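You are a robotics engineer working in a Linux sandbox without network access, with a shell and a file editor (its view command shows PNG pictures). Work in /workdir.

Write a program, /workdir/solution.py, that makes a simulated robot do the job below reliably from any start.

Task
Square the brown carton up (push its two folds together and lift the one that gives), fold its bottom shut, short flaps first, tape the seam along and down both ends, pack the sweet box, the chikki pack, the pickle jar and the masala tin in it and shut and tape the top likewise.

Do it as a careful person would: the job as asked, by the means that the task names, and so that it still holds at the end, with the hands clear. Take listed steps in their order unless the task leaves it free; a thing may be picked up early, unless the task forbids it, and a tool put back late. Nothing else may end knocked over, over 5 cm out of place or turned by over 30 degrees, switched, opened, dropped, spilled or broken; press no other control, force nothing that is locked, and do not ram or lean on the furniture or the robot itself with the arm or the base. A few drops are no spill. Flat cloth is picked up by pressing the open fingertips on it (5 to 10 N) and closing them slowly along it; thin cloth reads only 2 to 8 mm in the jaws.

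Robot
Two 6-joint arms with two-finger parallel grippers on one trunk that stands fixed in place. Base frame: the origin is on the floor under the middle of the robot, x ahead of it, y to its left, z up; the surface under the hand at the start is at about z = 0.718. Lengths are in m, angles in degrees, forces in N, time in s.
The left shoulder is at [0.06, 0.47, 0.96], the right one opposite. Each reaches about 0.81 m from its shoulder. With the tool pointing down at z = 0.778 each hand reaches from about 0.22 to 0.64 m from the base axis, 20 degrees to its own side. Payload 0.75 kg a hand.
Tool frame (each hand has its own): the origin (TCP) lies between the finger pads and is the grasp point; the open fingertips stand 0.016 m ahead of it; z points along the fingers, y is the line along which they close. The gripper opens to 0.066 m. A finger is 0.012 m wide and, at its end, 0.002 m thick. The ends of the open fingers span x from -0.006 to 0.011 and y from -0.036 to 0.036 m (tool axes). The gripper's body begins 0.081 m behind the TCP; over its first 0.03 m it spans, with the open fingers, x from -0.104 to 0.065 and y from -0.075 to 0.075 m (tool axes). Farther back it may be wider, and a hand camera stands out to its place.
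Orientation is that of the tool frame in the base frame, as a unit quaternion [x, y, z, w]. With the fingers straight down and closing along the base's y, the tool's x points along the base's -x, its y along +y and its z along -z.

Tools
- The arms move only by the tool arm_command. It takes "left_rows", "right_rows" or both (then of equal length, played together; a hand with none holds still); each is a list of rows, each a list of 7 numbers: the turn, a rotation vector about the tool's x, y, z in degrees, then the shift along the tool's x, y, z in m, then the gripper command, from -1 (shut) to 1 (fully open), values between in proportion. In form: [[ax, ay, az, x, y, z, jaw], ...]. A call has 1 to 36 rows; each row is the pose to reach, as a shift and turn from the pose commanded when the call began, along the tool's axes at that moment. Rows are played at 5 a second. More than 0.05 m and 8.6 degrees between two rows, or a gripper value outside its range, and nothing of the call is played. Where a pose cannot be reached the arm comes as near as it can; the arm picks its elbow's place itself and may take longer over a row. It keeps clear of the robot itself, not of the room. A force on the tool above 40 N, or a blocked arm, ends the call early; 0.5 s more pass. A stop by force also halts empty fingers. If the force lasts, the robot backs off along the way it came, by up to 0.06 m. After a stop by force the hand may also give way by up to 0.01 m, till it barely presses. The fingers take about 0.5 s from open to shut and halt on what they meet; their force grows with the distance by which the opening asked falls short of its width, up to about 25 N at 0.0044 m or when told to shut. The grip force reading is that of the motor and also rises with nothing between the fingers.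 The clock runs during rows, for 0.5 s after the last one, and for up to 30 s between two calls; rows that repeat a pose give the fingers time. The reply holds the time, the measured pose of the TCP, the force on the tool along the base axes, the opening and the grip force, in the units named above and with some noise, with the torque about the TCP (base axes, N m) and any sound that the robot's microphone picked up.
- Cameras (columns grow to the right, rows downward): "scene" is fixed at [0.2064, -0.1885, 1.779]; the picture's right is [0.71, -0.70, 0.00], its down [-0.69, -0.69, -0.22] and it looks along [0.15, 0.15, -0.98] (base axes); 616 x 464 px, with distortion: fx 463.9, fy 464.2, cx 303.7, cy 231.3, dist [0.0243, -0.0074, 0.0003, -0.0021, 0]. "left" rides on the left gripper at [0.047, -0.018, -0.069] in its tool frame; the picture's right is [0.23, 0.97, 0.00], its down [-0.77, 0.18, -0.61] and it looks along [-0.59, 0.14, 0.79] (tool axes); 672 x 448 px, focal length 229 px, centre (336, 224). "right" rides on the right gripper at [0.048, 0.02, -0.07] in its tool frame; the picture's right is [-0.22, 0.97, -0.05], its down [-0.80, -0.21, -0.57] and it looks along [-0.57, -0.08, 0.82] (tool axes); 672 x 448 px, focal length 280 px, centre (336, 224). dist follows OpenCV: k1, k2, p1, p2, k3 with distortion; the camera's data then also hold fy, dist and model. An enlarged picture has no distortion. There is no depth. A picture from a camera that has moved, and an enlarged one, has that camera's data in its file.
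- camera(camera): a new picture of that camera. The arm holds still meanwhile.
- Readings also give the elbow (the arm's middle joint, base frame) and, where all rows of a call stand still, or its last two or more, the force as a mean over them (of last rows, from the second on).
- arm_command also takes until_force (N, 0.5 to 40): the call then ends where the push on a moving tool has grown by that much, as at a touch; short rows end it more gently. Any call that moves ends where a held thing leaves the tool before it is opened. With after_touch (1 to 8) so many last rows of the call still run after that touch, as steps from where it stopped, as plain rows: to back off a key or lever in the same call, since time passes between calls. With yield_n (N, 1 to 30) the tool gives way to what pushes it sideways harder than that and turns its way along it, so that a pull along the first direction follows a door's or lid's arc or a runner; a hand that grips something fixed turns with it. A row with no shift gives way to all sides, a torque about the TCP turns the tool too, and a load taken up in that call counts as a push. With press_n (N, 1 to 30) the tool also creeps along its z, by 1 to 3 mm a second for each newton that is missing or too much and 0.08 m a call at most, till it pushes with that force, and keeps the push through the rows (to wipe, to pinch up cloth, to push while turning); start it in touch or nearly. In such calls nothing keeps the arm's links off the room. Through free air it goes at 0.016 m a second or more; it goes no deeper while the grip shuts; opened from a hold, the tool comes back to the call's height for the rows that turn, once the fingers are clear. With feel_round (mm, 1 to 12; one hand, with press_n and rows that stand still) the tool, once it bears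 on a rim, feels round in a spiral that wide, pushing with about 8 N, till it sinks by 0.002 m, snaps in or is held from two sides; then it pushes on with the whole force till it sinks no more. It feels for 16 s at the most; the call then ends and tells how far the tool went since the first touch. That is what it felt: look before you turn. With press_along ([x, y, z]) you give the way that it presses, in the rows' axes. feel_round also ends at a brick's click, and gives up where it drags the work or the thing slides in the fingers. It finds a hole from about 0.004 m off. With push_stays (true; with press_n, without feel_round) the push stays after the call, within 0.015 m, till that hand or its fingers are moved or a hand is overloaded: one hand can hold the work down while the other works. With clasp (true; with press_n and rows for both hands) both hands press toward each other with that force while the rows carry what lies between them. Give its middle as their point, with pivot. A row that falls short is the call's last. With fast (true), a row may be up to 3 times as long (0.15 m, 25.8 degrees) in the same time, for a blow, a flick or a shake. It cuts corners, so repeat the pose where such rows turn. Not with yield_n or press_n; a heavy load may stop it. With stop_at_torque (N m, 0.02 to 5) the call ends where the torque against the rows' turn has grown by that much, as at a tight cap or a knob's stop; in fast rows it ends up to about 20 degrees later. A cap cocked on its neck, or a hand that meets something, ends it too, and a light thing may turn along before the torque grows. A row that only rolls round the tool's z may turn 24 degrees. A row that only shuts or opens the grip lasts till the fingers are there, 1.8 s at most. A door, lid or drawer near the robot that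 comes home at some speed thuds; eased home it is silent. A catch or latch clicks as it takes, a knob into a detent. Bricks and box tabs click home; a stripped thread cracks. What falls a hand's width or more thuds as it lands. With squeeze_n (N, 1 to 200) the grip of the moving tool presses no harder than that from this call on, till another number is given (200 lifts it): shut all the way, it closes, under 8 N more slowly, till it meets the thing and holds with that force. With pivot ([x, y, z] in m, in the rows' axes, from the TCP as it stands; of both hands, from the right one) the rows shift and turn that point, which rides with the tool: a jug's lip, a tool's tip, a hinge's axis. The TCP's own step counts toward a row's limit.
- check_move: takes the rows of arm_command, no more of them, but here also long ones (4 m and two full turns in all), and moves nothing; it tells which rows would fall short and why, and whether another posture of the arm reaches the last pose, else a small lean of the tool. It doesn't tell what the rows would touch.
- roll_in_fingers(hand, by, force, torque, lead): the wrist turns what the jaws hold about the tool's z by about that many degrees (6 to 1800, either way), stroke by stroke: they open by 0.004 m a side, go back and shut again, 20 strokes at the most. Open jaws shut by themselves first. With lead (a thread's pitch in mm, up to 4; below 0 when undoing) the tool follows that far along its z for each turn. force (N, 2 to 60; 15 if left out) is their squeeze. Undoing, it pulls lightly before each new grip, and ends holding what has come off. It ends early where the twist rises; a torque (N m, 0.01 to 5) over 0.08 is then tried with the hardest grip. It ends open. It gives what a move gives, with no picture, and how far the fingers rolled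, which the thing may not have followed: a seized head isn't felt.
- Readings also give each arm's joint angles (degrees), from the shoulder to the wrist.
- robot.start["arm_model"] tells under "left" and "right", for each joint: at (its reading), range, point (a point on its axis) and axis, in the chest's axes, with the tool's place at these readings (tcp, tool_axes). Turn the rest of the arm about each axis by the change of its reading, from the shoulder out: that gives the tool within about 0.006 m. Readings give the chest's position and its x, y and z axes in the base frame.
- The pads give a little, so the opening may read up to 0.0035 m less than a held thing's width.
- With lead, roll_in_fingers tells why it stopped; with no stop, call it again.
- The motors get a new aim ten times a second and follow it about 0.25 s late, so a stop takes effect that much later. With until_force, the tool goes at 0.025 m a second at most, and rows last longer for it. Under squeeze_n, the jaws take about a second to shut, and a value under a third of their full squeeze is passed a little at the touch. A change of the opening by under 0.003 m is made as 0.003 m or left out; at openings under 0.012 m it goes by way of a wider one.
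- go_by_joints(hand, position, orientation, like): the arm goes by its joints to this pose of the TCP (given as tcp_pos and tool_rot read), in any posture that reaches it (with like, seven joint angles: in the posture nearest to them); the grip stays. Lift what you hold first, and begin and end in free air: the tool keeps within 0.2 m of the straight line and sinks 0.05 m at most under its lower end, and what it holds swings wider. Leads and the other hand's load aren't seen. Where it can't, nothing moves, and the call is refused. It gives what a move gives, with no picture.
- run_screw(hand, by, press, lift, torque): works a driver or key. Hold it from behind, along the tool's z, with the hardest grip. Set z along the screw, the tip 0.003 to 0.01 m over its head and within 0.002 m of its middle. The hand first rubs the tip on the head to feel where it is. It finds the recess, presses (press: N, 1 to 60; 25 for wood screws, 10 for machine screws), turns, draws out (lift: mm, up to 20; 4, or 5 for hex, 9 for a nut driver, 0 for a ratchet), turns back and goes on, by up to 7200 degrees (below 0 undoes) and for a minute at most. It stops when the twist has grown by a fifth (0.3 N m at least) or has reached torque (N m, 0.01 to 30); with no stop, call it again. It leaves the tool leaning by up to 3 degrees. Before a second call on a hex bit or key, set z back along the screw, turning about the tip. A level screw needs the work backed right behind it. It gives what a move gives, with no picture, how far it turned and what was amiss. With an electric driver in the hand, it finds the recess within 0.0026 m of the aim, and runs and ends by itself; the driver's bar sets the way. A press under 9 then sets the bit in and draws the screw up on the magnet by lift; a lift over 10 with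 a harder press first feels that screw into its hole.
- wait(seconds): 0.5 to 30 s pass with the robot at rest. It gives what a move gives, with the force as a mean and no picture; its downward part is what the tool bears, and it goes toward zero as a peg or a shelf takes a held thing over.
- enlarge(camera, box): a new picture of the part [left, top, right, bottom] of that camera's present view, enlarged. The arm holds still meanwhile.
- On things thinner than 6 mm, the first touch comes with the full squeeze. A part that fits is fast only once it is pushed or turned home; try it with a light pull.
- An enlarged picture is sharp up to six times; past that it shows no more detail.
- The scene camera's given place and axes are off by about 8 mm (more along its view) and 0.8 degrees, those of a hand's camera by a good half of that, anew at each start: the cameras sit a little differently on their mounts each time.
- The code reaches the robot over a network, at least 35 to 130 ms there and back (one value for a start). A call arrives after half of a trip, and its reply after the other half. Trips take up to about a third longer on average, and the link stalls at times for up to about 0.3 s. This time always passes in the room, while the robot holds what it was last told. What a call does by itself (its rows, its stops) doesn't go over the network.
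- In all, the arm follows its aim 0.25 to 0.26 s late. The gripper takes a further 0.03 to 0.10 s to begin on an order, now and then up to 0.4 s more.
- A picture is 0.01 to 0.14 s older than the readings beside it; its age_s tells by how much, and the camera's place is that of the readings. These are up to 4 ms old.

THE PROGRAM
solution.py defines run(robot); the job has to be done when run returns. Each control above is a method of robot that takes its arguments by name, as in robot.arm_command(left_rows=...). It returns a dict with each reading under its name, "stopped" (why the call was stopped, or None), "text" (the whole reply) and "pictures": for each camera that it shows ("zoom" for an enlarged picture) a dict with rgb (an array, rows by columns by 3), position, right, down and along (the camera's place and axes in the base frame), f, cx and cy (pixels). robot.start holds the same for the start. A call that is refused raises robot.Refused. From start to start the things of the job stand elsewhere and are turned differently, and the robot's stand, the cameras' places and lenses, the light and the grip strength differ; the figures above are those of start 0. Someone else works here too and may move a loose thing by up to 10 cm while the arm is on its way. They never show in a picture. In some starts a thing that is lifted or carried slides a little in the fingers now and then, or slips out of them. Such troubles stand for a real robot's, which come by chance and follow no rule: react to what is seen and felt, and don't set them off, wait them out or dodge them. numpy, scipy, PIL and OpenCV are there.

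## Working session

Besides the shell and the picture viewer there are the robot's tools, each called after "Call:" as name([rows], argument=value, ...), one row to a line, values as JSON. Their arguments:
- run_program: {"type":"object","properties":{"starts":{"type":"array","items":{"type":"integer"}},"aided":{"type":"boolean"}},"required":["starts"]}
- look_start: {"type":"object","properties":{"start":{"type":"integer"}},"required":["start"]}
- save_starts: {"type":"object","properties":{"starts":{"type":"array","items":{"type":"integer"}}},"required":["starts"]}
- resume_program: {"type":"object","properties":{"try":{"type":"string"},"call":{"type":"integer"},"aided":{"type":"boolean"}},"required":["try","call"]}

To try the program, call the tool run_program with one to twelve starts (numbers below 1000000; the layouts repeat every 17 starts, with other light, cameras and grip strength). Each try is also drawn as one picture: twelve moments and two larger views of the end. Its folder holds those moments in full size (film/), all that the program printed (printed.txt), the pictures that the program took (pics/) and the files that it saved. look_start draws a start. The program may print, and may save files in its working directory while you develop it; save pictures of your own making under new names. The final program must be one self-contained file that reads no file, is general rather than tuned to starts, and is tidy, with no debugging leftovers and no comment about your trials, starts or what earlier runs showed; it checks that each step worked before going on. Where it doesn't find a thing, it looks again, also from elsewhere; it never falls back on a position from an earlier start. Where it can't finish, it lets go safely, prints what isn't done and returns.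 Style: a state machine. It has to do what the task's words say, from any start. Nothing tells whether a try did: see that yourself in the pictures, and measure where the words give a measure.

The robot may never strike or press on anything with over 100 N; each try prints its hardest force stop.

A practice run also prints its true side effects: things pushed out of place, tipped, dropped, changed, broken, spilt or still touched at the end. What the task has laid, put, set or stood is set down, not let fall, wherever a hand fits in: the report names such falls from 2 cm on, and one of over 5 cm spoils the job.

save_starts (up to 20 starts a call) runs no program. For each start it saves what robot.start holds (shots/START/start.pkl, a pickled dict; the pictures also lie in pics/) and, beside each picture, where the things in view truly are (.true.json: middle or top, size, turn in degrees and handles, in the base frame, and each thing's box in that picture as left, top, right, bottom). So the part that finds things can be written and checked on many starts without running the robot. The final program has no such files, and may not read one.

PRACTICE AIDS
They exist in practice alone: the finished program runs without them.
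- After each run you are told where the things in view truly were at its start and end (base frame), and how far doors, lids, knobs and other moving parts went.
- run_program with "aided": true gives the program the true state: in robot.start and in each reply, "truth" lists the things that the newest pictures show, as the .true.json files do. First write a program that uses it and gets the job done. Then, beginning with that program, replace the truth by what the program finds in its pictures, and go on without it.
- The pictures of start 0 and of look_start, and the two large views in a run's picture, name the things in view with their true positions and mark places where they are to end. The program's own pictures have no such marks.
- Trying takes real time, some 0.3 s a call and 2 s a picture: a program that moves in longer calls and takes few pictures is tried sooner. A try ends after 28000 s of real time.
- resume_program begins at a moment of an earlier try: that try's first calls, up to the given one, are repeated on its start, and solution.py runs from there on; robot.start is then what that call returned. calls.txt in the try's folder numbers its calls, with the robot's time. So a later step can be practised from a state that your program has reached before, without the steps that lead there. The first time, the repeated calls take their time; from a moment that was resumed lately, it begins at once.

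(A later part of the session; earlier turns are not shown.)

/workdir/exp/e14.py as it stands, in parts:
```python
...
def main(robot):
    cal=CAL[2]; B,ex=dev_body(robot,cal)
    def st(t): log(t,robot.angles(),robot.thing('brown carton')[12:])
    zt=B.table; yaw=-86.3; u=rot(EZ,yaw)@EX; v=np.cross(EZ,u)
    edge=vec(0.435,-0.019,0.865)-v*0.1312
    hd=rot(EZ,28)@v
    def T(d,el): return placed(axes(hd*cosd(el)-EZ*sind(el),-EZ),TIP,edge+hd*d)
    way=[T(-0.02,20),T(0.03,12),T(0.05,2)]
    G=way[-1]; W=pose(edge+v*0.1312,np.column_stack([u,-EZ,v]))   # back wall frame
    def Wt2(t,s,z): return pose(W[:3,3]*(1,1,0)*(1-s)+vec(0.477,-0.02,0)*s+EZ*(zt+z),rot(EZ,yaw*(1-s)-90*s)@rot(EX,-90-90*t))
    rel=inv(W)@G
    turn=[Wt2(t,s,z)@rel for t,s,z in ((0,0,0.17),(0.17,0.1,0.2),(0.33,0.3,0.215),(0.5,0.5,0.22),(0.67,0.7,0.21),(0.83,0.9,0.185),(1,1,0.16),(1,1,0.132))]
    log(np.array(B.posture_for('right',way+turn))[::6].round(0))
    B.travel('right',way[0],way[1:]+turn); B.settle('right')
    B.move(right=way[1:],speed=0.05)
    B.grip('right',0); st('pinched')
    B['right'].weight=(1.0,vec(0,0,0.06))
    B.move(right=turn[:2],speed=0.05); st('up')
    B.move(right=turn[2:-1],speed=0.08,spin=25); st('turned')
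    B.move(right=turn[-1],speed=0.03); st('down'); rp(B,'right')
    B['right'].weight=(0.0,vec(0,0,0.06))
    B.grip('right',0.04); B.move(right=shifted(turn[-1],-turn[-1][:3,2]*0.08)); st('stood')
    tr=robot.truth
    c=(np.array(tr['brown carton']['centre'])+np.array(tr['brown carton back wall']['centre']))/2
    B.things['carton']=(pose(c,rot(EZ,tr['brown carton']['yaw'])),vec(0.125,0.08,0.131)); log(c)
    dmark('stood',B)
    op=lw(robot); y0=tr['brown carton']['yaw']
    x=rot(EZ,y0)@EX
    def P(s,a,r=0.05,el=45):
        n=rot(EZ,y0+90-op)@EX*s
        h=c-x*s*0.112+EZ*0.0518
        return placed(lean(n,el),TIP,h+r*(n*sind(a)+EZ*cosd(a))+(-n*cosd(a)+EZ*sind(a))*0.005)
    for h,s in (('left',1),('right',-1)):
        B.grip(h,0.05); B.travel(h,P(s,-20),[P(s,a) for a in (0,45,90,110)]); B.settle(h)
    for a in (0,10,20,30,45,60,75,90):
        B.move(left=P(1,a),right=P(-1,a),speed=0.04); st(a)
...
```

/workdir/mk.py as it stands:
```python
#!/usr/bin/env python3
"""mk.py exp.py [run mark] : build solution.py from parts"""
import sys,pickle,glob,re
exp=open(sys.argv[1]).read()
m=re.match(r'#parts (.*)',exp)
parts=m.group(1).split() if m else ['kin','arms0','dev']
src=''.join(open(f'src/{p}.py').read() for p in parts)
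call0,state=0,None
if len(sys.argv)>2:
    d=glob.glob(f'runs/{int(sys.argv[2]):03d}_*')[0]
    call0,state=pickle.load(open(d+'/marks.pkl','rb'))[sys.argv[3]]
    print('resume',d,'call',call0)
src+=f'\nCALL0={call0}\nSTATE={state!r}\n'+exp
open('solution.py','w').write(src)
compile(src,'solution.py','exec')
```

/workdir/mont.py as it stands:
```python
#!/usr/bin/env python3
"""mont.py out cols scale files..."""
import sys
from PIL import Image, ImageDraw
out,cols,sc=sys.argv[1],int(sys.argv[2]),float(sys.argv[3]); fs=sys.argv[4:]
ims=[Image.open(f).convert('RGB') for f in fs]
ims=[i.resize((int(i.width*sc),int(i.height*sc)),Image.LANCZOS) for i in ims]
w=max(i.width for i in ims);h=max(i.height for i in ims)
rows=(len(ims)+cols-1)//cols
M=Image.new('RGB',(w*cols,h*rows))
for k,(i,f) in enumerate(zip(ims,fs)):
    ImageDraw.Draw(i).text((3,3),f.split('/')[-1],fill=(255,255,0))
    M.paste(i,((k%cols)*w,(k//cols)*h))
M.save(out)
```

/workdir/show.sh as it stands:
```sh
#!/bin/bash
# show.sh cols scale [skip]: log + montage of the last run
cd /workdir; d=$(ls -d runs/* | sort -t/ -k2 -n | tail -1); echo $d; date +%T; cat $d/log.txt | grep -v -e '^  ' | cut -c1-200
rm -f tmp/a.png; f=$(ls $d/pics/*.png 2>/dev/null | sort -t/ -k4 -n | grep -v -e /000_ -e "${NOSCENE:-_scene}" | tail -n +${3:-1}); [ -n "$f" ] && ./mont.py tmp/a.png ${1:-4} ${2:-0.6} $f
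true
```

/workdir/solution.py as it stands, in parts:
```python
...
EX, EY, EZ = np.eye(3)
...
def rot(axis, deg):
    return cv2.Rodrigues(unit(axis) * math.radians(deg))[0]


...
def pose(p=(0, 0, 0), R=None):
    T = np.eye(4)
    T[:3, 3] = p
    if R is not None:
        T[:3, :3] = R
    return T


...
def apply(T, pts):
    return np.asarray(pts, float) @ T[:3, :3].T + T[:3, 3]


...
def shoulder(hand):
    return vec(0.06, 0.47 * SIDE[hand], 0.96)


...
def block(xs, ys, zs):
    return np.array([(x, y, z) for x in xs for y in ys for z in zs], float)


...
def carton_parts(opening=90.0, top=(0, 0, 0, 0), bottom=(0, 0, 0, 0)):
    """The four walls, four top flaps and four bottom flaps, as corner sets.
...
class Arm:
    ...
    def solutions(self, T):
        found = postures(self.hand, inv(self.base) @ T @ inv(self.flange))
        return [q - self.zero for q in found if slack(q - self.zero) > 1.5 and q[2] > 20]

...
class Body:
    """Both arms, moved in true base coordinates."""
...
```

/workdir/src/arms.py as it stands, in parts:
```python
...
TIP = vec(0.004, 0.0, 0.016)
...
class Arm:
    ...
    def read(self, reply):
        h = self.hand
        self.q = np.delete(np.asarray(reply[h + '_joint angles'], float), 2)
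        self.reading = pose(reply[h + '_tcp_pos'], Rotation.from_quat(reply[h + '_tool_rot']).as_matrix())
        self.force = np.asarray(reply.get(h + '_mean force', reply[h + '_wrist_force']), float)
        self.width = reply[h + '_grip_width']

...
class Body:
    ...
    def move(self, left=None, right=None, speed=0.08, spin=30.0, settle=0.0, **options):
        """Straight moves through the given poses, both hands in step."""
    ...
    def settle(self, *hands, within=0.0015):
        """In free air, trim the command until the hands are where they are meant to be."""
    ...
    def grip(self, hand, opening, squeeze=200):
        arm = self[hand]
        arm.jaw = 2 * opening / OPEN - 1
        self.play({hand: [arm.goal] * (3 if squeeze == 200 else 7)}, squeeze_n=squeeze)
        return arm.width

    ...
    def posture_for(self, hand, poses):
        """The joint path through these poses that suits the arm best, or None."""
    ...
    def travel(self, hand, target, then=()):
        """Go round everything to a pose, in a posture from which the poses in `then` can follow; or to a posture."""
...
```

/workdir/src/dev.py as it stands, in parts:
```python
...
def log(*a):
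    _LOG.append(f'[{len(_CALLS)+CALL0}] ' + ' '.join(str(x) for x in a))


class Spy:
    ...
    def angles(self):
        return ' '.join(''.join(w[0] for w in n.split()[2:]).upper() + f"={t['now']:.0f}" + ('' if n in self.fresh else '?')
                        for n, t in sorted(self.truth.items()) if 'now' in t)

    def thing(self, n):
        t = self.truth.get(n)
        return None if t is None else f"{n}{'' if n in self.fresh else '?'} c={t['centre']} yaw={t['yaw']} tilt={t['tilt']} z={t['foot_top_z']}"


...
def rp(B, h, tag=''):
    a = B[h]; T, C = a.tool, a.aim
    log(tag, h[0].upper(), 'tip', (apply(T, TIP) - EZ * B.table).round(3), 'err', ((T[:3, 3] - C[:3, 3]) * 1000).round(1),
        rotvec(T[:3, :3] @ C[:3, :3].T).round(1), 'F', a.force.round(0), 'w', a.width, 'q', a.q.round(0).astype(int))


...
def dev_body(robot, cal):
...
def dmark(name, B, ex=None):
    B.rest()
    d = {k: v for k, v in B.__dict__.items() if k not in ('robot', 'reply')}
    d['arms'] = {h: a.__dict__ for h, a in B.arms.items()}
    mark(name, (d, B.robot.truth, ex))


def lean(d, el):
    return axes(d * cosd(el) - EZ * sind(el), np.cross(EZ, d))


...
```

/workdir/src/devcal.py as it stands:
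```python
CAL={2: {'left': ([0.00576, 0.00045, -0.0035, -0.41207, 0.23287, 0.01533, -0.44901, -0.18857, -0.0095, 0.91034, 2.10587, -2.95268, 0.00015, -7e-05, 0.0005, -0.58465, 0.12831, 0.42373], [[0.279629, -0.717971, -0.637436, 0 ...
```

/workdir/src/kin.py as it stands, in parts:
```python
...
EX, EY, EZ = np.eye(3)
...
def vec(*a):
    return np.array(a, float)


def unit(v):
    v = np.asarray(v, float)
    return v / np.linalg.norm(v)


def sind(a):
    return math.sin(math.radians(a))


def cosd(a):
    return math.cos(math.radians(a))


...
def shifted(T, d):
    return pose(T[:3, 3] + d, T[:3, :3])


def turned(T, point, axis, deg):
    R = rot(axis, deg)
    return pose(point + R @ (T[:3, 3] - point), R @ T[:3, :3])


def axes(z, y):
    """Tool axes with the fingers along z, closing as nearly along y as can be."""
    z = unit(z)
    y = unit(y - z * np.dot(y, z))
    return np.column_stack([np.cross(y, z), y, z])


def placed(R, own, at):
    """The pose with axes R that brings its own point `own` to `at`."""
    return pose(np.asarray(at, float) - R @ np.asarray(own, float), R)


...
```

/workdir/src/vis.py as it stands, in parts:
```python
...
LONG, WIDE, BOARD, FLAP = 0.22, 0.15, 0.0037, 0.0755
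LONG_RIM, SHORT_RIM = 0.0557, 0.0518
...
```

```bash
cd /workdir && ./show.sh 4 0.8
```

```text
runs/024_start2
10:11:07
[86] [[  80.   26.  125. -116.   54.   64.]
 [  74.   39.  114. -132.   69.   72.]
 [  66.   16.  106.  -88.   29.   32.]
 [  46.   32.   60.   14.   60.  -51.]]
[87] TEXT right hand out of reach, approached as far as the arm can: row 25 (row 25: the arm would meet the robot's body; short by 0.003 m and 1.0 degrees)
[88] TEXT right hand out of reach, approached as far as the arm can: row 1 (row 1: the arm would meet the robot's body; short by 0.008 m and 1.0 degrees)
[89] TEXT right hand out of reach, approached as far as the arm can: row 1 (row 1: the arm would meet the robot's body; short by 0.008 m and 1.0 degrees)
[90] TEXT right hand out of reach, approached as far as the arm can: row 1 (row 1: the arm would meet the robot's body; short by 0.006 m and 1.0 degrees)
[92] pinched BBF=6 BTF=0 BW=98 FBF=1 FTF=0 LBF=-0 LTF=0 LW=82 RBF=-0 RTF=-0 RW=82  c=[0.484, 0.006, 0.713] yaw=-88.0 tilt=0 z=[0.711, 0.715]
[93] up BBF=6 BTF=0 BW=98 FBF=1 FTF=0 LBF=-0 LTF=0 LW=82 RBF=-0 RTF=-0 RW=82  c=[0.484, 0.006, 0.713] yaw=-88.0 tilt=0 z=[0.711, 0.715]
[94] turned BBF=6 BTF=0 BW=98 FBF=1 FTF=0 LBF=-0 LTF=0 LW=82 RBF=-0 RTF=-0 RW=82  c=[0.484, 0.006, 0.713] yaw=-88.0 tilt=0 z=[0.711, 0.715]
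[95] down BBF=6 BTF=0 BW=98 FBF=1 FTF=0 LBF=-0 LTF=0 LW=82 RBF=-0 RTF=-0 RW=82  c=[0.484, 0.006, 0.713] yaw=-88.0 tilt=0 z=[0.711, 0.715]
[95]  R tip [ 0.495 -0.004  0.247] err [17.6 -8.3 27.7] [ 2.4 -0.3 -2.7] F [27. 22.  4.] w 0.0 q [ 39  50  32  26  80 -49]
[97] stood BBF=6 BTF=0 BW=98 FBF=1 FTF=0 LBF=-0 LTF=0 LW=82 RBF=-0 RTF=-0 RW=82  c=[0.484, 0.006, 0.713] yaw=-88.0 tilt=0 z=[0.711, 0.715]
[97] [ 0.4845 -0.004   0.789 ]
[98] MARK stood
[107] 0 BBF=6 BTF=0 BW=98 FBF=1 FTF=0 LBF=-0 LTF=0 LW=82 RBF=-0 RTF=-0 RW=82  c=[0.484, 0.006, 0.713] yaw=-88.0 tilt=0 z=[0.711, 0.715]
[108] 10 BBF=6 BTF=0 BW=98 FBF=1 FTF=0 LBF=-0 LTF=0 LW=82 RBF=-0 RTF=-0 RW=82  c=[0.484, 0.006, 0.713] yaw=-88.0 tilt=0 z=[0.711, 0.715]
[109] 20 BBF=6 BTF=0 BW=98 FBF=1 FTF=0 LBF=-0 LTF=0 LW=82 RBF=-0 RTF=-0 RW=82  c=[0.484, 0.006, 0.713] yaw=-88.0 tilt=0 z=[0.711, 0.715]
[110] 30 BBF=6 BTF=0 BW=98 FBF=1 FTF=0 LBF=-0 LTF=0 LW=82 RBF=-0 RTF=-0 RW=82  c=[0.484, 0.006, 0.713] yaw=-88.0 tilt=0 z=[0.711, 0.715]
[111] 45 BBF=6 BTF=0 BW=98 FBF=1 FTF=0 LBF=-0 LTF=0 LW=82 RBF=-0 RTF=-0 RW=82  c=[0.484, 0.006, 0.713] yaw=-88.0 tilt=0 z=[0.711, 0.715]
[112] 60 BBF=6 BTF=0 BW=98 FBF=1 FTF=0 LBF=-0 LTF=0 LW=82 RBF=-0 RTF=-0 RW=82  c=[0.484, 0.006, 0.713] yaw=-88.0 tilt=0 z=[0.711, 0.715]
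[113] 75 BBF=6 BTF=0 BW=101 FBF=1 FTF=0 LBF=-0 LTF=0 LW=79 RBF=-0 RTF=-0 RW=79  c=[0.485, 0.007, 0.713] yaw=-88.0 tilt=0 z=[0.711, 0.715]
[114] 90 BBF=6 BTF=0 BW=116 FBF=1 FTF=0 LBF=-0 LTF=0 LW=64 RBF=-0 RTF=-0 RW=64  c=[0.485, 0.007, 0.713] yaw=-88.0 tilt=0 z=[0.711, 0.715]
[117] rel BBF=6 BTF=0 BW=116 FBF=1 FTF=0 LBF=-0 LTF=0 LW=64 RBF=-0 RTF=-0 RW=64  c=[0.485, 0.007, 0.713] yaw=-88.0 tilt=0 z=[0.711, 0.715]
[118] 110 BBF=6 BTF=0 BW=127 FBF=1 FTF=0 LBF=-0 LTF=0 LW=53 RBF=-2 RTF=-0 RW=53  c=[0.485, 0.007, 0.713] yaw=-88.0 tilt=0 z=[0.711, 0.715]
[118]  L tip [0.489 0.059 0.119] err [-0.4 -0.5  1.4] [ 0.1 -0.1 -0. ] F [ 4. -2.  4.] w 0.0505 q [ 34  38  87  58  35 -87]
[118]  R tip [ 0.488 -0.068  0.133] err [ 8.  -0.8 15. ] [ 1.5 -0.1 -1.4] F [4. 1. 5.] w 0.05 q [ 28  44  74  56  58 -98]
[120] rel BBF=6 BTF=0 BW=127 FBF=1 FTF=0 LBF=-0 LTF=0 LW=53 RBF=-2 RTF=-0 RW=53?  c=[0.485, 0.007, 0.713] yaw=-88.0 tilt=0 z=[0.711, 0.715]
[121] MARK short
```

```bash
cd /workdir && cat tr.py && ./tr.py 24 0 8; ls runs/024_start2/film; ./mont.py tmp/a.png 3 0.7 $(ls runs/024_start2/film/* | head -3)
```

```text
#!/usr/bin/env python3
"""tr.py run first last : truth per call"""
from dv import *
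n=int(sys.argv[1]) if sys.argv[1]!='-' else None
C=calls(n)
for i,(nm,kw,r) in list(enumerate(C))[int(sys.argv[2]):int(sys.argv[3])]:
    T={t['name']:t for t in r.get('truth',[])}
    c=T.get('brown carton')
    print(i,nm,[k[0] for k in kw if 'rows' in k],r.get('time_s'),r.get('left_tcp_pos'),r.get('right_tcp_pos'),' '.join(''.join(w[0] for w in k.split()[2:]).upper()+f"={t['now']:.0f}" for k,t in sorted(T.items()) if 'now' in t and abs(t['now'])>1),c and (c['centre'],c['yaw'],c['tilt']))
0 arm_command ['r'] 173.6 [0.4136, 0.2881, 0.8272] [0.2847, -0.0493, 0.8809] BBF=15 BW=93 FBF=6 LW=87 RW=87 ([0.432, 0.001, 0.733], -86.0, 12)
1 arm_command ['r'] 174.3 [0.4136, 0.2881, 0.8272] [0.2843, -0.0492, 0.8808] BBF=15 BW=93 FBF=6 LW=87 RW=87 ([0.431, 0.001, 0.733], -86.0, 12)
2 arm_command ['r'] 175.1 [0.4136, 0.2881, 0.8272] [0.2843, -0.0492, 0.8808] BBF=15 BW=93 FBF=6 LW=87 RW=87 ([0.431, 0.001, 0.733], -86.0, 12)
3 arm_command ['r'] 175.9 [0.4136, 0.2881, 0.8272] [0.2842, -0.0492, 0.8808] BBF=15 BW=93 FBF=6 LW=87 RW=87 ([0.431, 0.001, 0.733], -86.0, 12)
4 arm_command ['r'] 177.8 [0.4136, 0.2882, 0.8272] [0.3469, -0.0146, 0.8829] BBF=16 BW=81 FBF=2 LW=99 RW=99 ([0.484, 0.006, 0.715], -88.0, 2)
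5 arm_command ['r'] 179.4 [0.4136, 0.2881, 0.8272] [0.3489, -0.0158, 0.8804] BBF=6 BW=98 FBF=1 LW=82 RW=82 ([0.484, 0.006, 0.713], -88.0, 0)
6 arm_command ['r'] 181.5 [0.4136, 0.2881, 0.8272] [0.36, -0.0169, 0.9594] BBF=6 BW=98 FBF=1 LW=82 RW=82 ([0.484, 0.006, 0.713], -88.0, 0)
7 arm_command ['r'] 185.1 [0.4136, 0.2882, 0.8272] [0.4925, -0.0126, 1.0034] BBF=6 BW=98 FBF=1 LW=82 RW=82 ([0.484, 0.006, 0.713], -88.0, 0)
00_167s.png
01_176s.png
02_176s.png
03_187s.png
04_187s.png
05_197s.png
06_197s.png
07_208s.png
08_208s.png
09_211s.png
10_211s.png
11_217s.png
```

View /workdir/tmp/a.png

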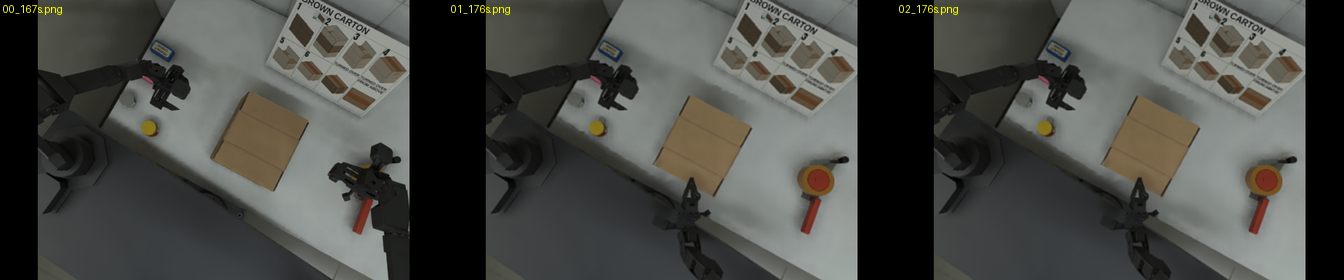

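```bash
cd /workdir && python3 - <<'EOF'
s=open('exp/e14.py').read()
s=s.replace("way=[T(-0.02,20),T(0.03,12),T(0.05,2)]","way=[shifted(T(-0.035,42),EZ*0.03),T(0,30),T(0.03,20),T(0.055,3)]")
s=s.replace("    B.travel('right',way[0],way[1:]+turn)","    B.grip('right',0.04); B.travel('right',way[0],way[1:]+turn)")
s=s.replace("vec(0.477,-0.02,0)","vec(0.465,-0.05,0)")
s=s.replace("    dmark('stood',B)\n","    dmark('stood',B)\n    if tr['brown carton']['tilt']<80: return\n")
open('exp/e14.py','w').write(s)
EOF
./mk.py exp/e14.py 19 tube
```

```text
resume runs/019_start2 call 86
```

Call:
resume_program(try="019_start2", call=86, aided=true)

```text
start 2: the program ran to its end; ended at 214 s after 31 calls; force stops 0; side effects: carton back bottom is still touched; carton front bottom is still touched; carton left bottom is still touched; carton right bottom is still touched; picture: runs/025_start2/film.png
truly, at the start (base frame, m): brown carton middle [0.467, -0.07, 0.713], turned -84.0 degrees; sweet box middle [0.398, 0.142, 0.728], turned 170.0 degrees; brown carton inside top [0.418, -0.075, 0.79], turned -84.0 degrees; chikki pack middle [0.403, 0.253, 0.725], turned 167.0 degrees; pickle jar middle [0.271, 0.347, 0.74], turned 69.0 degrees; masala tin middle [0.287, 0.13, 0.734], turned -77.0 degrees; brown carton front bottom flap middle [0.374, -0.079, 0.713], turned to 0.0 degrees (shut 90.0, open 0.0); brown carton left bottom flap middle [0.374, -0.044, 0.719], turned to 0.0 degrees (shut 90.0, open 0.0); brown carton back bottom flap middle [0.388, -0.229, 0.722], turned to 0.0 degrees (shut 90.0, open 0.0); brown carton left wall middle [0.464, -0.035, 0.719], turned to 2.0 degrees (shut 90.0, open 0.0); brown carton back wall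 middle [0.482, -0.22, 0.722], turned to 178.0 degrees (shut 90.0, open 0.0); brown carton left top flap middle [0.553, -0.027, 0.719], turned to 0.0 degrees (shut 90.0, open 0.0); brown carton front top flap middle [0.561, -0.061, 0.713], turned to 0.0 degrees (shut 90.0, open 0.0); brown carton back top flap middle [0.575, -0.21, 0.722], turned to 0.0 degrees (shut 90.0, open 0.0); red tape gun middle [0.501, -0.437, 0.74], turned 9.0 degrees
truly, at the end (base frame, m): brown carton middle [0.321, -0.074, 0.867], turned -30.0 degrees; sweet box middle [0.442, 0.485, 0.728], turned 90.0 degrees; brown carton inside top [0.358, -0.008, 0.918], turned -30.0 degrees; chikki pack middle [0.55, 0.484, 0.725], turned 90.0 degrees; pickle jar middle [0.271, 0.347, 0.74], turned 69.0 degrees; masala tin middle [0.317, 0.482, 0.734], turned -47.0 degrees; brown carton back bottom flap middle [0.458, -0.007, 0.963], turned to -1.6 degrees (shut 90.0, open 0.0); brown carton front bottom flap middle [0.319, -0.076, 0.961], turned to -1.5 degrees (shut 90.0, open 0.0); brown carton right bottom flap middle [0.484, -0.097, 0.959], turned to 1.4 degrees (shut 90.0, open 0.0); brown carton left bottom flap middle [0.293, 0.014, 0.958], turned to 1.6 degrees (shut 90.0, open 0.0); brown carton back wall middle [0.458, -0.007, 0.869], turned to 125.1 degrees (shut 90.0, open 0.0); brown carton right wall middle [0.486, -0.097, 0.869], turned to 54.9 degrees (shut 90.0, open 0.0); brown carton left wall middle [0.293, 0.016, 0.868], turned to 54.9 degrees (shut 90.0, open 0.0); brown carton right top flap middle [0.486, -0.096, 0.779], turned to -0.0 degrees (shut 90.0, open 0.0); brown carton front top flap middle [0.321, -0.074, 0.774], turned to -1.0 degrees (shut 90.0, open 0.0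); brown carton back top flap middle [0.459, -0.005, 0.776], turned to -1.4 degrees (shut 90.0, open 0.0)
truly, parts that move: brown carton front bottom flap turns from 90 (shut) to 0 (open) degrees: 0 at the start, -3.2 to 0.2 on the way, -1.5 at the end; brown carton left bottom flap turns from 90 (shut) to 0 (open) degrees: 0 at the start, 0 to 6.1 on the way, 1.6 at the end; brown carton back bottom flap turns from 90 (shut) to 0 (open) degrees: 0 at the start, -4.1 to 2 on the way, -1.6 at the end; brown carton left wall turns from 90 (shut) to 0 (open) degrees: 2 at the start, 2 to 82.4 on the way, 54.9 at the end; brown carton back wall turns from 90 (shut) to 0 (open) degrees: 178 at the start, 97.6 to 178 on the way, 125.1 at the end; brown carton left top flap turns from 90 (shut) to 0 (open) degrees: 0 at the start, 0 to 0 on the way, 0 at the end; brown carton front top flap turns from 90 (shut) to 0 (open) degrees: 0 at the start, -1.8 to 0.2 on the way, -1 at the end; brown carton back top flap turns from 90 (shut) to 0 (open) degrees: 0 at the start, -2.6 to 0.1 on the way, -1.4 at the end
```

```bash
cd /workdir && ./show.sh 4 0.8
```

```text
runs/025_start2
10:12:40
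[86] [[  77.   13.  118.  -71.   34.   15.]
 [  74.   33.  116. -124.   55.   66.]
 [  71.   23.  113. -118.   44.   60.]
 [  55.   16.   90.  -11.   34.  -37.]
 [  39.   41.   51.   27.   74.  -55.]]
[90] pinched BBF=2 BTF=0 BW=98 FBF=0 FTF=0 LBF=0 LTF=0 LW=82 RBF=-0 RTF=-0 RW=82  c=[0.434, 0.001, 0.713] yaw=-86.0 tilt=0 z=[0.711, 0.715]
[91] up BBF=0 BTF=0 BW=98 FBF=0 FTF=0? LBF=0 LTF=0 LW=82 RBF=-0 RTF=-0 RW=82  c=[0.386, -0.007, 0.759] yaw=-86.0 tilt=19 z=[0.737, 0.782]
[92] turned BBF=-2 BTF=0 BW=98 FBF=0 FTF=0? LBF=0 LTF=0 LW=82 RBF=-0 RTF=-0 RW=82  c=[0.312, -0.033, 0.872] yaw=-88.0 tilt=90 z=[0.816, 0.928]
[93] down BBF=-2 BTF=0 BW=98 FBF=0 FTF=0? LBF=0 LTF=0 LW=82 RBF=-0 RTF=-0 RW=82  c=[0.313, -0.032, 0.845] yaw=-88.0 tilt=90 z=[0.789, 0.9]
[93]  R tip [ 0.466 -0.024  0.218] err [1.1 0.1 3. ] [ 0.2 -0.5  0.2] F [3. 2. 4.] w 0.0025 q [ 39  42  53  27  72 -56]
[95] stood BBF=-1 BTF=0 BW=98 FBF=0 FTF=0? LBF=0 LTF=0 LW=82 RBF=-0 RTF=-0 RW=82  c=[0.313, -0.032, 0.843] yaw=-88.0 tilt=90 z=[0.787, 0.898]
[95] [ 0.389  -0.0405  0.843 ]
[96] MARK stood
[103] 0 BBF=-1 BTF=0? BW=98 FBF=0 FTF=0 LBF=2 LTF=0 LW=82 RBF=1 RTF=-0 RW=82  c=[0.312, -0.046, 0.843] yaw=-78.0 tilt=90 z=[0.787, 0.898]
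[104] 10 BBF=-1 BTF=0? BW=104 FBF=0 FTF=0 LBF=6 LTF=0 LW=76 RBF=6 RTF=-0 RW=76  c=[0.309, -0.053, 0.843] yaw=-67.0 tilt=90 z=[0.787, 0.898]
[105] 20 BBF=-1 BTF=0? BW=118 FBF=-0 FTF=0 LBF=6 LTF=0 LW=62 RBF=5 RTF=-0 RW=62  c=[0.306, -0.052, 0.843] yaw=-54.0 tilt=90 z=[0.787, 0.898]
[106] 30 BBF=-1 BTF=0 BW=127 FBF=-1 FTF=0? LBF=5 LTF=0 LW=53 RBF=5 RTF=-0 RW=53  c=[0.305, -0.051, 0.843] yaw=-46.0 tilt=90 z=[0.787, 0.898]
[107] 45 BBF=-1 BTF=0 BW=136 FBF=-1 FTF=0? LBF=3 LTF=0 LW=44 RBF=4 RTF=-0 RW=44  c=[0.304, -0.051, 0.843] yaw=-37.0 tilt=90 z=[0.787, 0.898]
[108] 60 BBF=-2 BTF=0? BW=142 FBF=-1 FTF=0 LBF=4 LTF=0 LW=38 RBF=4 RTF=-0 RW=38  c=[0.306, -0.047, 0.843] yaw=-33.0 tilt=90 z=[0.787, 0.898]
[109] 75 BBF=-3 BTF=-1 BW=148 FBF=-2 FTF=-0 LBF=4 LTF=0? LW=32 RBF=3 RTF=-0 RW=32  c=[0.31, -0.043, 0.843] yaw=-30.0 tilt=90 z=[0.787, 0.898]
[110] 90 BBF=-4 BTF=-2 BW=150 FBF=-3 FTF=-0 LBF=5 LTF=0? LW=30 RBF=1 RTF=-0 RW=30  c=[0.311, -0.042, 0.843] yaw=-30.0 tilt=90 z=[0.787, 0.898]
[113] rel BBF=-2 BTF=-1 BW=125 FBF=-2 FTF=-0 LBF=2 LTF=0? LW=55 RBF=1 RTF=-0 RW=55  c=[0.322, -0.075, 0.862] yaw=-29.0 tilt=89 z=[0.803, 0.921]
[114] 110 BBF=-4 BTF=-3 BW=149 FBF=-3 FTF=-2 LBF=5 LTF=0? LW=31 RBF=2 RTF=-0 RW=31  c=[0.317, -0.051, 0.843] yaw=-25.0 tilt=90 z=[0.787, 0.898]
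[114]  L tip [0.397 0.017 0.201] err [ 3.  -5.5 28.8] [-3.  -0.7  1.3] F [-0.  3. 20.] w 0.0507 q [ 45  22  99  57  27 -75]
[114]  R tip [ 0.391 -0.103  0.187] err [ 6.3  1.3 15.5] [ 1.5 -2.  -0.3] F [ 4. -1. 17.] w 0.0505 q [  30   22  102   60   53 -105]
[116] rel BBF=-2 BTF=-1 BW=126 FBF=-2 FTF=-1 LBF=2 LTF=0? LW=54 RBF=1 RTF=-0 RW=54  c=[0.32, -0.074, 0.869] yaw=-30.0 tilt=90 z=[0.813, 0.925]
[117] MARK short
```

```bash
cd /workdir
cat >> src/dev.py <<'EOF'


def true_walls(robot):
    """name -> (middle, inward normal) of a standing carton, from the truth"""
    tr = robot.truth
    P = {k: np.array(tr[n]['centre']) for k, n in dict(F='brown carton', B='brown carton back wall', L='brown carton left wall', R='brown carton right wall').items()}
    c = sum(P.values()) / 4
    out = {}
    for k, along in (('F', P['R'] - P['L']), ('B', P['R'] - P['L']), ('L', P['B'] - P['F']), ('R', P['B'] - P['F'])):
        n = unit(np.cross(EZ, along)); n *= np.sign(n @ (c - P[k]))
        out[k] = (P[k] + EZ * (LONG_RIM if k in 'FB' else SHORT_RIM), n)
    return c, out
EOF
cat > exp/e15.py <<'EOF'
#parts kin vis arms dev devcal
def main(robot):
    cal=CAL[2]; B,ex=dev_body(robot,cal)
    def st(t): log(t,robot.angles(),robot.thing('brown carton')[12:-16])
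    for hand,k in (('right','R'),('left','L')):
        c,W=true_walls(robot); h,n=W[k]; ax=np.cross(EZ,n)
        al=ax*np.sign(ax[0])
        G=placed(axes(al*sind(35)-EZ*cosd(35),np.cross(EZ,al)),TIP,h+EZ*0.05)
        way=[turned(G,h,ax,a) for a in (0,10,20,30,40,50)]
        B.grip(hand,0.04); B.travel(hand,shifted(G,EZ*0.06),way); B.settle(hand); B.move(**{hand:G}); B.grip(hand,0); st('pinch')
        for a,T in zip((10,20,30,40,50),way[1:]): B.move(**{hand:T},spin=20); st(a)
        robot.camera(camera=hand)
        B.grip(hand,0.04); st('open'); B.move(**{hand:shifted(T,-T[:3,2]*0.05+EZ*0.02)}); st('off')
        c,W=true_walls(robot); h,n=W[k]
        def P(a,r=0.05,el=60): return placed(lean(n,el),TIP,h+r*(n*sind(a)+EZ*cosd(a))+(-n*cosd(a)+EZ*sind(a))*0.005)
        B.travel(hand,shifted(P(15),EZ*0.05),[P(a) for a in (45,90,110)]); B.settle(hand); B.move(**{hand:P(15)})
        for a in (45,60,75,90,60,120,60):
            B.move(**{hand:P(a)},speed=0.04); st(a)
        B.move(**{hand:shifted(P(15),EZ*0.05-n*0.1)}); robot.camera(camera=hand)
    dmark('short',B)
EOF
./mk.py exp/e15.py 25 stood
```

```text
resume runs/025_start2 call 96
```

Call:
resume_program(try="025_start2", call=96, aided=true)

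```text
start 2: the program ran to its end; ended at 268 s after 53 calls; force stops 0; side effects: none; picture: runs/026_start2/film.png
truly, at the start (base frame, m): brown carton middle [0.467, -0.07, 0.713], turned -84.0 degrees; sweet box middle [0.398, 0.142, 0.728], turned 170.0 degrees; brown carton inside top [0.418, -0.075, 0.79], turned -84.0 degrees; chikki pack middle [0.403, 0.253, 0.725], turned 167.0 degrees; pickle jar middle [0.271, 0.347, 0.74], turned 69.0 degrees; masala tin middle [0.287, 0.13, 0.734], turned -77.0 degrees; brown carton front bottom flap middle [0.374, -0.079, 0.713], turned to 0.0 degrees (shut 90.0, open 0.0); brown carton left bottom flap middle [0.374, -0.044, 0.719], turned to 0.0 degrees (shut 90.0, open 0.0); brown carton back bottom flap middle [0.388, -0.229, 0.722], turned to 0.0 degrees (shut 90.0, open 0.0); brown carton left wall middle [0.464, -0.035, 0.719], turned to 2.0 degrees (shut 90.0, open 0.0); brown carton back wall middle [0.482, -0.22, 0.722], turned to 178.0 degrees (shut 90.0, open 0.0); brown carton left top flap middle [0.553, -0.027, 0.719], turned to 0.0 degrees (shut 90.0, open 0.0); brown carton front top flap middle [0.561, -0.061, 0.713], turned to 0.0 degrees (shut 90.0, open 0.0); brown carton back top flap middle [0.575, -0.21, 0.722], turned to 0.0 degrees (shut 90.0, open 0.0); red tape gun middle [0.501, -0.437, 0.74], turned 9.0 degrees
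truly, at the end (base frame, m): brown carton middle [0.25, 0.085, 0.839], turned -55.0 degrees; sweet box middle [0.442, 0.485, 0.728], turned 90.0 degrees; brown carton inside top [0.312, 0.128, 0.89], turned -55.0 degrees; chikki pack middle [0.55, 0.484, 0.725], turned 90.0 degrees; pickle jar middle [0.271, 0.347, 0.74], turned 69.0 degrees; masala tin middle [0.317, 0.482, 0.734], turned -47.0 degrees; brown carton left bottom flap middle [0.258, 0.202, 0.928], turned to 22.4 degrees (shut 90.0, open 0.0); brown carton front bottom flap middle [0.248, 0.083, 0.932], turned to -0.3 degrees (shut 90.0, open 0.0); brown carton left wall middle [0.252, 0.216, 0.841], turned to 85.3 degrees (shut 90.0, open 0.0); brown carton back bottom flap middle [0.381, 0.161, 0.937], turned to -1.4 degrees (shut 90.0, open 0.0); brown carton back wall middle [0.383, 0.162, 0.843], turned to 94.7 degrees (shut 90.0, open 0.0); brown carton right bottom flap middle [0.373, 0.039, 0.929], turned to 15.6 degrees (shut 90.0, open 0.0); brown carton left top flap middle [0.255, 0.216, 0.751], turned to 1.1 degrees (shut 90.0, open 0.0); brown carton right wall middle [0.38, 0.032, 0.841], turned to 85.3 degrees (shut 90.0, open 0.0); brown carton front top flap middle [0.237, 0.076, 0.749], turned to -27.5 degrees (shut 90.0, open 0.0); brown carton back top flap middle [0.385, 0.164, 0.749], turned to -0.7 degrees (shut 90.0, open 0.0)
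truly, parts that move: brown carton front bottom flap turns from 90 (shut) to 0 (open) degrees: 0 at the start, -6.6 to 4.4 on the way, -0.3 at the end; brown carton left bottom flap turns from 90 (shut) to 0 (open) degrees: 0 at the start, -0.3 to 57.6 on the way, 22.4 at the end; brown carton back bottom flap turns from 90 (shut) to 0 (open) degrees: 0 at the start, -5.7 to 2 on the way, -1.4 at the end; brown carton left wall turns from 90 (shut) to 0 (open) degrees: 2 at the start, 2 to 87.2 on the way, 85.3 at the end; brown carton back wall turns from 90 (shut) to 0 (open) degrees: 178 at the start, 92.8 to 178 on the way, 94.7 at the end; brown carton left top flap turns from 90 (shut) to 0 (open) degrees: 0 at the start, 0 to 12.4 on the way, 1.1 at the end; brown carton front top flap turns from 90 (shut) to 0 (open) degrees: 0 at the start, -62.8 to 0.3 on the way, -27.5 at the end; brown carton back top flap turns from 90 (shut) to 0 (open) degrees: 0 at the start, -1.3 to 0.4 on the way, -0.7 at the end
```

```bash
cd /workdir && ./show.sh 4 0.6
```

```text
runs/026_start2
10:14:36
[101] pinch BBF=-1 BTF=0 BW=98 FBF=0 FTF=0? LBF=0 LTF=0 LW=82 RBF=0 RTF=-0 RW=82  c=[0.313, -0.031, 0.843] yaw=-88.0 tilt=90 
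[102] 10 BBF=-1 BTF=0 BW=98 FBF=0 FTF=0? LBF=0 LTF=0 LW=82 RBF=9 RTF=-0 RW=82  c=[0.313, -0.032, 0.843] yaw=-88.0 tilt=90 
[103] 20 BBF=-1 BTF=0 BW=98 FBF=0 FTF=0? LBF=0 LTF=0 LW=82 RBF=17 RTF=-0 RW=82  c=[0.313, -0.03, 0.843] yaw=-88.0 tilt=90 
[104] 30 BBF=-1 BTF=0 BW=98 FBF=0 FTF=0? LBF=0 LTF=0 LW=82 RBF=27 RTF=-0 RW=82  c=[0.313, -0.03, 0.843] yaw=-88.0 tilt=90 
[105] 40 BBF=-3 BTF=0 BW=98 FBF=1 FTF=0 LBF=0 LTF=0? LW=82 RBF=36 RTF=-0 RW=82  c=[0.313, -0.03, 0.843] yaw=-88.0 tilt=90 
[106] 50 BBF=-6 BTF=0 BW=101 FBF=4 FTF=-1 LBF=0 LTF=0? LW=79 RBF=37 RTF=-0 RW=79  c=[0.314, -0.025, 0.847] yaw=-86.0 tilt=89 
[108] open BBF=-1 BTF=0? BW=98 FBF=0 FTF=-0 LBF=0 LTF=-0 LW=82 RBF=16 RTF=0 RW=82  c=[0.316, -0.019, 0.843] yaw=-81.0 tilt=89 
[109] off BBF=-1 BTF=0? BW=99 FBF=-0 FTF=-0 LBF=0 LTF=-0 LW=81 RBF=16 RTF=0 RW=81  c=[0.306, -0.009, 0.843] yaw=-80.0 tilt=90 
[113] 45 BBF=-1 BTF=0 BW=99 FBF=-0 FTF=-0? LBF=0 LTF=-0 LW=81 RBF=16 RTF=0 RW=81  c=[0.307, 0.015, 0.843] yaw=-79.0 tilt=90 
[114] 60 BBF=-1 BTF=0 BW=99 FBF=-0 FTF=-0? LBF=0 LTF=-0 LW=81 RBF=17 RTF=0 RW=81  c=[0.307, 0.027, 0.843] yaw=-79.0 tilt=90 
[115] 75 BBF=-1 BTF=0 BW=99 FBF=-0 FTF=-0? LBF=0 LTF=-0 LW=81 RBF=17 RTF=0 RW=81  c=[0.307, 0.037, 0.843] yaw=-79.0 tilt=90 
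[116] 90 BBF=-1 BTF=0 BW=100 FBF=-0 FTF=-0? LBF=0 LTF=-0 LW=80 RBF=17 RTF=0 RW=80  c=[0.307, 0.043, 0.843] yaw=-78.0 tilt=90 
[117] 60 BBF=-1 BTF=0 BW=100 FBF=-0 FTF=-0? LBF=0 LTF=-0 LW=80 RBF=16 RTF=0 RW=80  c=[0.307, 0.043, 0.843] yaw=-78.0 tilt=90 
[118] 120 BBF=-1 BTF=0 BW=100 FBF=-0 FTF=-0? LBF=0 LTF=-0 LW=80 RBF=16 RTF=0 RW=80  c=[0.307, 0.043, 0.843] yaw=-78.0 tilt=90 
[119] 60 BBF=-1 BTF=0 BW=100 FBF=-0 FTF=-0? LBF=0 LTF=-0 LW=80 RBF=16 RTF=0 RW=80  c=[0.307, 0.043, 0.843] yaw=-78.0 tilt=90 
[126] pinch BBF=-1 BTF=0 BW=100 FBF=-0 FTF=-0 LBF=-0 LTF=-0 LW=80 RBF=16 RTF=0? RW=80  c=[0.305, 0.038, 0.844] yaw=-78.0 tilt=90 
[127] 10 BBF=-1 BTF=0 BW=100 FBF=-0 FTF=-0 LBF=8 LTF=-0 LW=80 RBF=16 RTF=0? RW=80  c=[0.304, 0.042, 0.843] yaw=-78.0 tilt=90 
[128] 20 BBF=-1 BTF=0 BW=100 FBF=-0 FTF=-0 LBF=16 LTF=-0 LW=80 RBF=16 RTF=0? RW=80  c=[0.304, 0.041, 0.843] yaw=-78.0 tilt=90 
[129] 30 BBF=-1 BTF=0 BW=100 FBF=-1 FTF=-3 LBF=22 LTF=-0 LW=80 RBF=16 RTF=0? RW=80  c=[0.305, 0.038, 0.846] yaw=-78.0 tilt=89 
[130] 40 BBF=-1 BTF=0 BW=101 FBF=-2 FTF=-29 LBF=21 LTF=-0 LW=79 RBF=16 RTF=0? RW=79  c=[0.322, 0.034, 0.846] yaw=-76.0 tilt=83
[131] 50 BBF=-1 BTF=-0 BW=98 FBF=-3 FTF=-61 LBF=25 LTF=-0 LW=81 RBF=16 RTF=0? RW=81  c=[0.347, 0.03, 0.829] yaw=-75.0 tilt=68
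[133] TEXT left hand out of reach, approached as far as the arm can: row 1 (row 1: the arm can't take that pose from this posture; short by 0.0 m and 6.0 degrees)
[133] open BBF=-4 BTF=-1 BW=113 FBF=-5 FTF=-53 LBF=13 LTF=0 LW=67 RBF=16 RTF=0? RW=67  c=[0.361, 0.041, 0.829] yaw=-71.0 tilt=66 
[134] off BBF=-3 BTF=-1 BW=109 FBF=-2 FTF=-28 LBF=11 LTF=0 LW=71 RBF=16 RTF=0? RW=71  c=[0.309, 0.017, 0.838] yaw=-42.0 tilt=85 
[140] 45 BBF=-2 BTF=-1 BW=96 FBF=-1 FTF=-28 LBF=18 LTF=2 LW=84 RBF=16 RTF=0? RW=84  c=[0.283, 0.029, 0.84] yaw=-56.0 tilt=89 
[141] 60 BBF=-2 BTF=-1 BW=96 FBF=-1 FTF=-28 LBF=23 LTF=2 LW=84 RBF=16 RTF=0? RW=84  c=[0.283, 0.029, 0.839] yaw=-56.0 tilt=89 
[142] 75 BBF=-2 BTF=-1 BW=96 FBF=-1 FTF=-28 LBF=38 LTF=4 LW=84 RBF=16 RTF=0? RW=84  c=[0.279, 0.033, 0.842] yaw=-57.0 tilt=8
[143] 90 BBF=-2 BTF=-1 BW=94 FBF=-2 FTF=-28 LBF=55 LTF=4 LW=86 RBF=16 RTF=0? RW=86  c=[0.273, 0.038, 0.847] yaw=-58.0 tilt=89 
[144] 60 BBF=-2 BTF=-1 BW=94 FBF=-2 FTF=-28 LBF=27 LTF=3 LW=86 RBF=16 RTF=0? RW=86  c=[0.278, 0.031, 0.839] yaw=-57.0 tilt=88 
[145] 120 BBF=-2 BTF=-1 BW=93 FBF=-0 FTF=-28 LBF=58 LTF=12 LW=87 RBF=16 RTF=0? RW=87  c=[0.268, 0.041, 0.838] yaw=-58.0 tilt=88 
[146] 60 BBF=-1 BTF=-1 BW=93 FBF=-0 FTF=-28 LBF=28 LTF=1 LW=87 RBF=16 RTF=0? RW=87  c=[0.266, 0.047, 0.839] yaw=-57.0 tilt=88 
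[149] MARK short
```

```bash
cd /workdir
cat >> src/dev.py <<'EOF'


def hand_parts(width, cam=(0.05, 0.0, -0.069)):
    P = {}
    for s, nm in ((1, '+'), (-1, '-')):
        tip = block((-0.0011, 0.0093), (0, 0.002), (0.016,)); mid = block((-0.0165, 0.0204), (0.004, 0.0224), (-0.034,)); root = block((-0.028, 0.028), (0.007, 0.0265), (-0.057, -0.075))
        P['tip' + nm] = (np.vstack([tip, mid]) + (0, width / 2, 0)) * (1, s, 1)
        P['root' + nm] = (np.vstack([root, mid]) + (0, width / 2, 0)) * (1, s, 1)
    P['rail'] = block((-0.038, 0.032), (-0.075, 0.075), (-0.078, -0.105))
    P['d405'] = block((-0.055, -0.115), (-0.022, 0.022), (-0.095, -0.14))
    P['cube'] = block((-0.006, 0.019), (-0.014, 0.014), (-0.003, -0.024)) + cam
    P['body'] = block((-0.025, 0.025), (-0.03, 0.03), (-0.105, -0.23))
    return P


def hull_dist(A, B):
    D = (A[:, None] - B).reshape(-1, 3)
    w = optimize.nnls(np.vstack([D.T, np.full(len(D), 10.0)]), vec(0, 0, 0, 10.0))[0]
    return np.linalg.norm(w @ D / w.sum())


def near(A, B, limit=0.012):
    out = []
    for a, pa in A.items():
        for b, pb in B.items():
            if np.maximum(pa.min(0) - pb.max(0), pb.min(0) - pa.max(0)).max() < limit and (d := hull_dist(pa, pb)) < limit:
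                out.append(f'{a}/{b}:{d*1000:.0f}')
    return ' '.join(out)


def at(T, parts):
    return {k: apply(T, p) for k, p in parts.items()}


def box_parts(up=(0, 0, 0, 0), down=(0, 0, 0, 0)):
    """in the rim frame; order left, far, right, near"""
    names = [p + s for p in ('w', 'f', 'leg') for s in 'LFRN']
    return {n: p - EZ * LONG_RIM for n, p in zip(names, carton_parts(90, up, down))}
EOF
cat > dry.py <<'EOF'
#!/usr/bin/env python3
"""offline access to the current solution.py's definitions, with a Body that moves nothing"""
import pickle
exec(open('/workdir/solution.py').read())
class _Fake:
    Refused=Exception
    start=pickle.load(open('/workdir/shots/2/start.pkl','rb'))
def body():
    B=Body(_Fake()); B.table=0.718
    return B
def reach(hand,T):
    return round(float(np.linalg.norm(T[:3,3]-T[:3,2]*0.2-shoulder(hand))),3)
EOF
./mk.py exp/e15.py 25 stood
cat > tmp/t.py <<'EOF'
exec(open('/workdir/dry.py').read())
B=body()
K=pose((0.39,-0.04,0.718+0.187),rot(EZ,-15))
hl=vec(0,0.0769,0)
L=turned(placed(axes(EX*sind(10)-EZ*cosd(10),EY),TIP,hl+EZ*0.025),hl,EX,-35)
for sg in (1,-1):
    L2=L@pose(R=rot(EZ,90-90*sg)); print('left',reach('left',K@L2),B['left'].solutions(K@L2))
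LP=at(L,hand_parts(0.003))
for s in (1,-1):
  for x,z,tl in ((-0.015,0.062,20),(0.0,0.062,20),(0.034,0.058,15),(0.034,0.02,12),(0.032,0,10),(0.028,-0.028,8)):
    T=placed(axes(EY*sind(tl)-EZ*cosd(tl),-EX),TIP,vec(s*(0.112-x),0.02,z-0.0039+0.002))
    a=max(0,math.degrees(math.atan2(x,z)))
    H=at(T,hand_parts(0))
    print(s,x,z,round(a),reach('right',K@T),np.round(B['right'].solutions(K@T)[:1]),near(H,box_parts((-35,a if s>0 else 80,0,a if s<0 else 0))),'|',near(H,LP,0.03))
EOF
python3 tmp/t.py
```

```text
resume runs/025_start2 call 96
left 0.481 [array([39.8902, 24.6696, 86.2829, 35.6708, 48.8832,  8.9236]), array([  39.8902,   24.6696,   86.2829, -144.3292,  -48.8832, -171.0764])]
left 0.481 [array([  39.8902,   24.6696,   86.2829,   35.6708,   48.8832, -171.0764]), array([  39.8902,   24.6696,   86.2829, -144.3292,  -48.8832,    8.9236])]
1 -0.015 0.062 0 0.599 [[ 38.  50.  29.  12.  86. -36.]] tip+/fF:5 | 
1 0.0 0.062 0 0.591 [[ 40.  45.  37.  12.  81. -35.]] tip+/fF:0 tip-/fF:0 | 
1 0.034 0.058 30 0.588 [[ 44.  44.  39.   8.  84. -31.]] tip+/fF:0 tip-/fF:0 | 
1 0.034 0.02 60 0.585 [[ 44.  46.  41.   6.  82. -31.]] tip+/fF:0 tip-/fF:0 | 
1 0.032 0 90 0.587 [[ 44.  49.  40.   5.  82. -31.]] tip+/fF:0 tip-/fF:0 | d405/d405:26
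1 0.028 -0.028 135 0.589 [[ 44.  52.  39.   4.  82. -31.]] tip+/fF:0 tip-/wF:12 tip-/fF:0 | d405/d405:27
-1 -0.015 0.062 0 0.503 [[ 65.  21.  79.   4.  61. -11.]] tip-/fN:5 | 
-1 0.0 0.062 0 0.506 [[ 63.  21.  78.   5.  61. -13.]] tip+/fN:0 tip-/fN:0 | 
-1 0.034 0.058 30 0.53 [[ 60.  27.  69.   4.  70. -16.]] tip+/fN:0 tip-/fN:0 | 
-1 0.034 0.02 60 0.527 [[ 60.  30.  70.   3.  68. -16.]] tip+/fN:0 tip-/fN:0 | d405/rail:7
-1 0.032 0 90 0.527 [[ 60.  32.  70.   3.  68. -15.]] tip+/fN:0 tip-/fN:0 | d405/root-:28 d405/rail:9 d405/cube:26 d405/body:23
-1 0.028 -0.028 135 0.526 [[ 61.  35.  71.   2.  66. -15.]] tip+/wN:12 tip+/fN:0 tip-/fN:0 | d405/root-:23 d405/rail:13 d405/cube:4 d405/body:25
```

```bash
cd /workdir && cat > exp/e16.py <<'EOF'
#parts kin vis arms dev devcal
def main(robot):
    cal=CAL[2]; B,ex=dev_body(robot,cal)
    def st(t): log(t,robot.angles(),robot.thing('brown carton')[12:-16])
    zt=B.table; yaw=-86.3; u=rot(EZ,yaw)@EX; v=np.cross(EZ,u)
    hl=vec(0,0.0769,0)
    K0=placed(np.column_stack([u,EZ,-v]),hl-EZ*LONG_RIM,(0.435,-0.019,0.865))
    def G(d,el): 
        z=EX*sind(20)-EZ*cosd(20)
        return placed(axes(z*cosd(el)-EY*sind(el),EY),TIP,hl+EZ*FLAP+EX*0.01+z*d)
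    way=[K0@T for T in (shifted(G(-0.035,42),EY*0.03),G(0,30),G(0.03,20),G(0.055,2))]
    K=pose((0.39,-0.07,zt+FLAP+2*LONG_RIM),rot(EZ,-15))
    def mid(t,s,z):
        a,b=apply(K0,hl-EZ*LONG_RIM),apply(K,hl-EZ*LONG_RIM)
        return placed(rot(EZ,yaw*(1-s)-15*s)@rot(EX,90-90*t),hl-EZ*LONG_RIM,(a*(1-s)+b*s)*(1,1,0)+EZ*(zt+z))
    turn=[mid(*a)@G(0.055,0) for a in ((0,0,0.17),(0.17,0.1,0.2),(0.33,0.3,0.21),(0.5,0.5,0.21),(0.67,0.7,0.2),(0.83,0.9,0.175),(1,1,0.145),(1,1,0.131))]
    log(np.array(B.posture_for('left',way+turn))[::6].round(0))
    B.grip('left',0.04); B.travel('left',way[0],way[1:]+turn); B.settle('left')
    B.move(left=way[1:],speed=0.05); B.grip('left',0); st('pinched')
    B['left'].weight=(0.8,vec(0,0,0.06))
    B.move(left=turn[:2],speed=0.05); B.move(left=turn[2:-1],speed=0.08,spin=25)
    B['left'].weight=(0.0,vec(0,0,0.06))
    B.move(left=turn[-1],speed=0.03); st('down'); rp(B,'left')
    B.things['carton']=(K@pose((0,0,-LONG_RIM)),vec(0.125,0.08,0.131))
    dmark('stood',B,K)
    for a in (10,20,35):
        B.move(left=K@turned(G(0.055,0),hl,EX,-a),spin=20); st(-a)
    B.grip('right',0)
    for s,k in ((1,'R'),(-1,'L')):
        c,W=true_walls(robot); h,n=W[k]; Y=K[:3,1]
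        pts=((-0.02,0.10,20),(-0.015,0.062,20),(0.012,0.062,18),(0.034,0.056,15),(0.034,0.035,13),(0.034,0.02,12),(0.032,0,10),(0.03,-0.014,8),(0.028,-0.028,8),(0.025,-0.035,8),(0.03,0,10),(0.03,0.05,15),(0.03,0.11,20))
        way=[placed(axes(Y*sind(tl)-EZ*cosd(tl),-K[:3,0]),TIP,h+n*x+np.cross(EZ,n)*-s*0.02+EZ*(z+0.002)) for x,z,tl in pts]
        if s>0: B.travel('right',way[0],way[1:])
        else: B.move(right=way[0])
        B.settle('right')
        for T,p in list(zip(way,pts))[1:]:
            B.move(right=T,speed=0.04); st(p[:2])
        robot.camera(camera='left'); robot.camera(camera='right')
    dmark('short',B,K)
EOF
./mk.py exp/e16.py 19 tube; python3 - <<'EOF'
s=open('/workdir/src/dev.py').read()
s=s.replace("for n, t in sorted(self.truth.items()) if 'now' in t)","for n, t in sorted(self.truth.items()) if abs(t.get('now', 0)) > 1.5 and 'back wall' not in n and 'right wall' not in n)")
open('/workdir/src/dev.py','w').write(s)
EOF
./mk.py exp/e16.py 19 tube
```

```text
resume runs/019_start2 call 86
resume runs/019_start2 call 86
```

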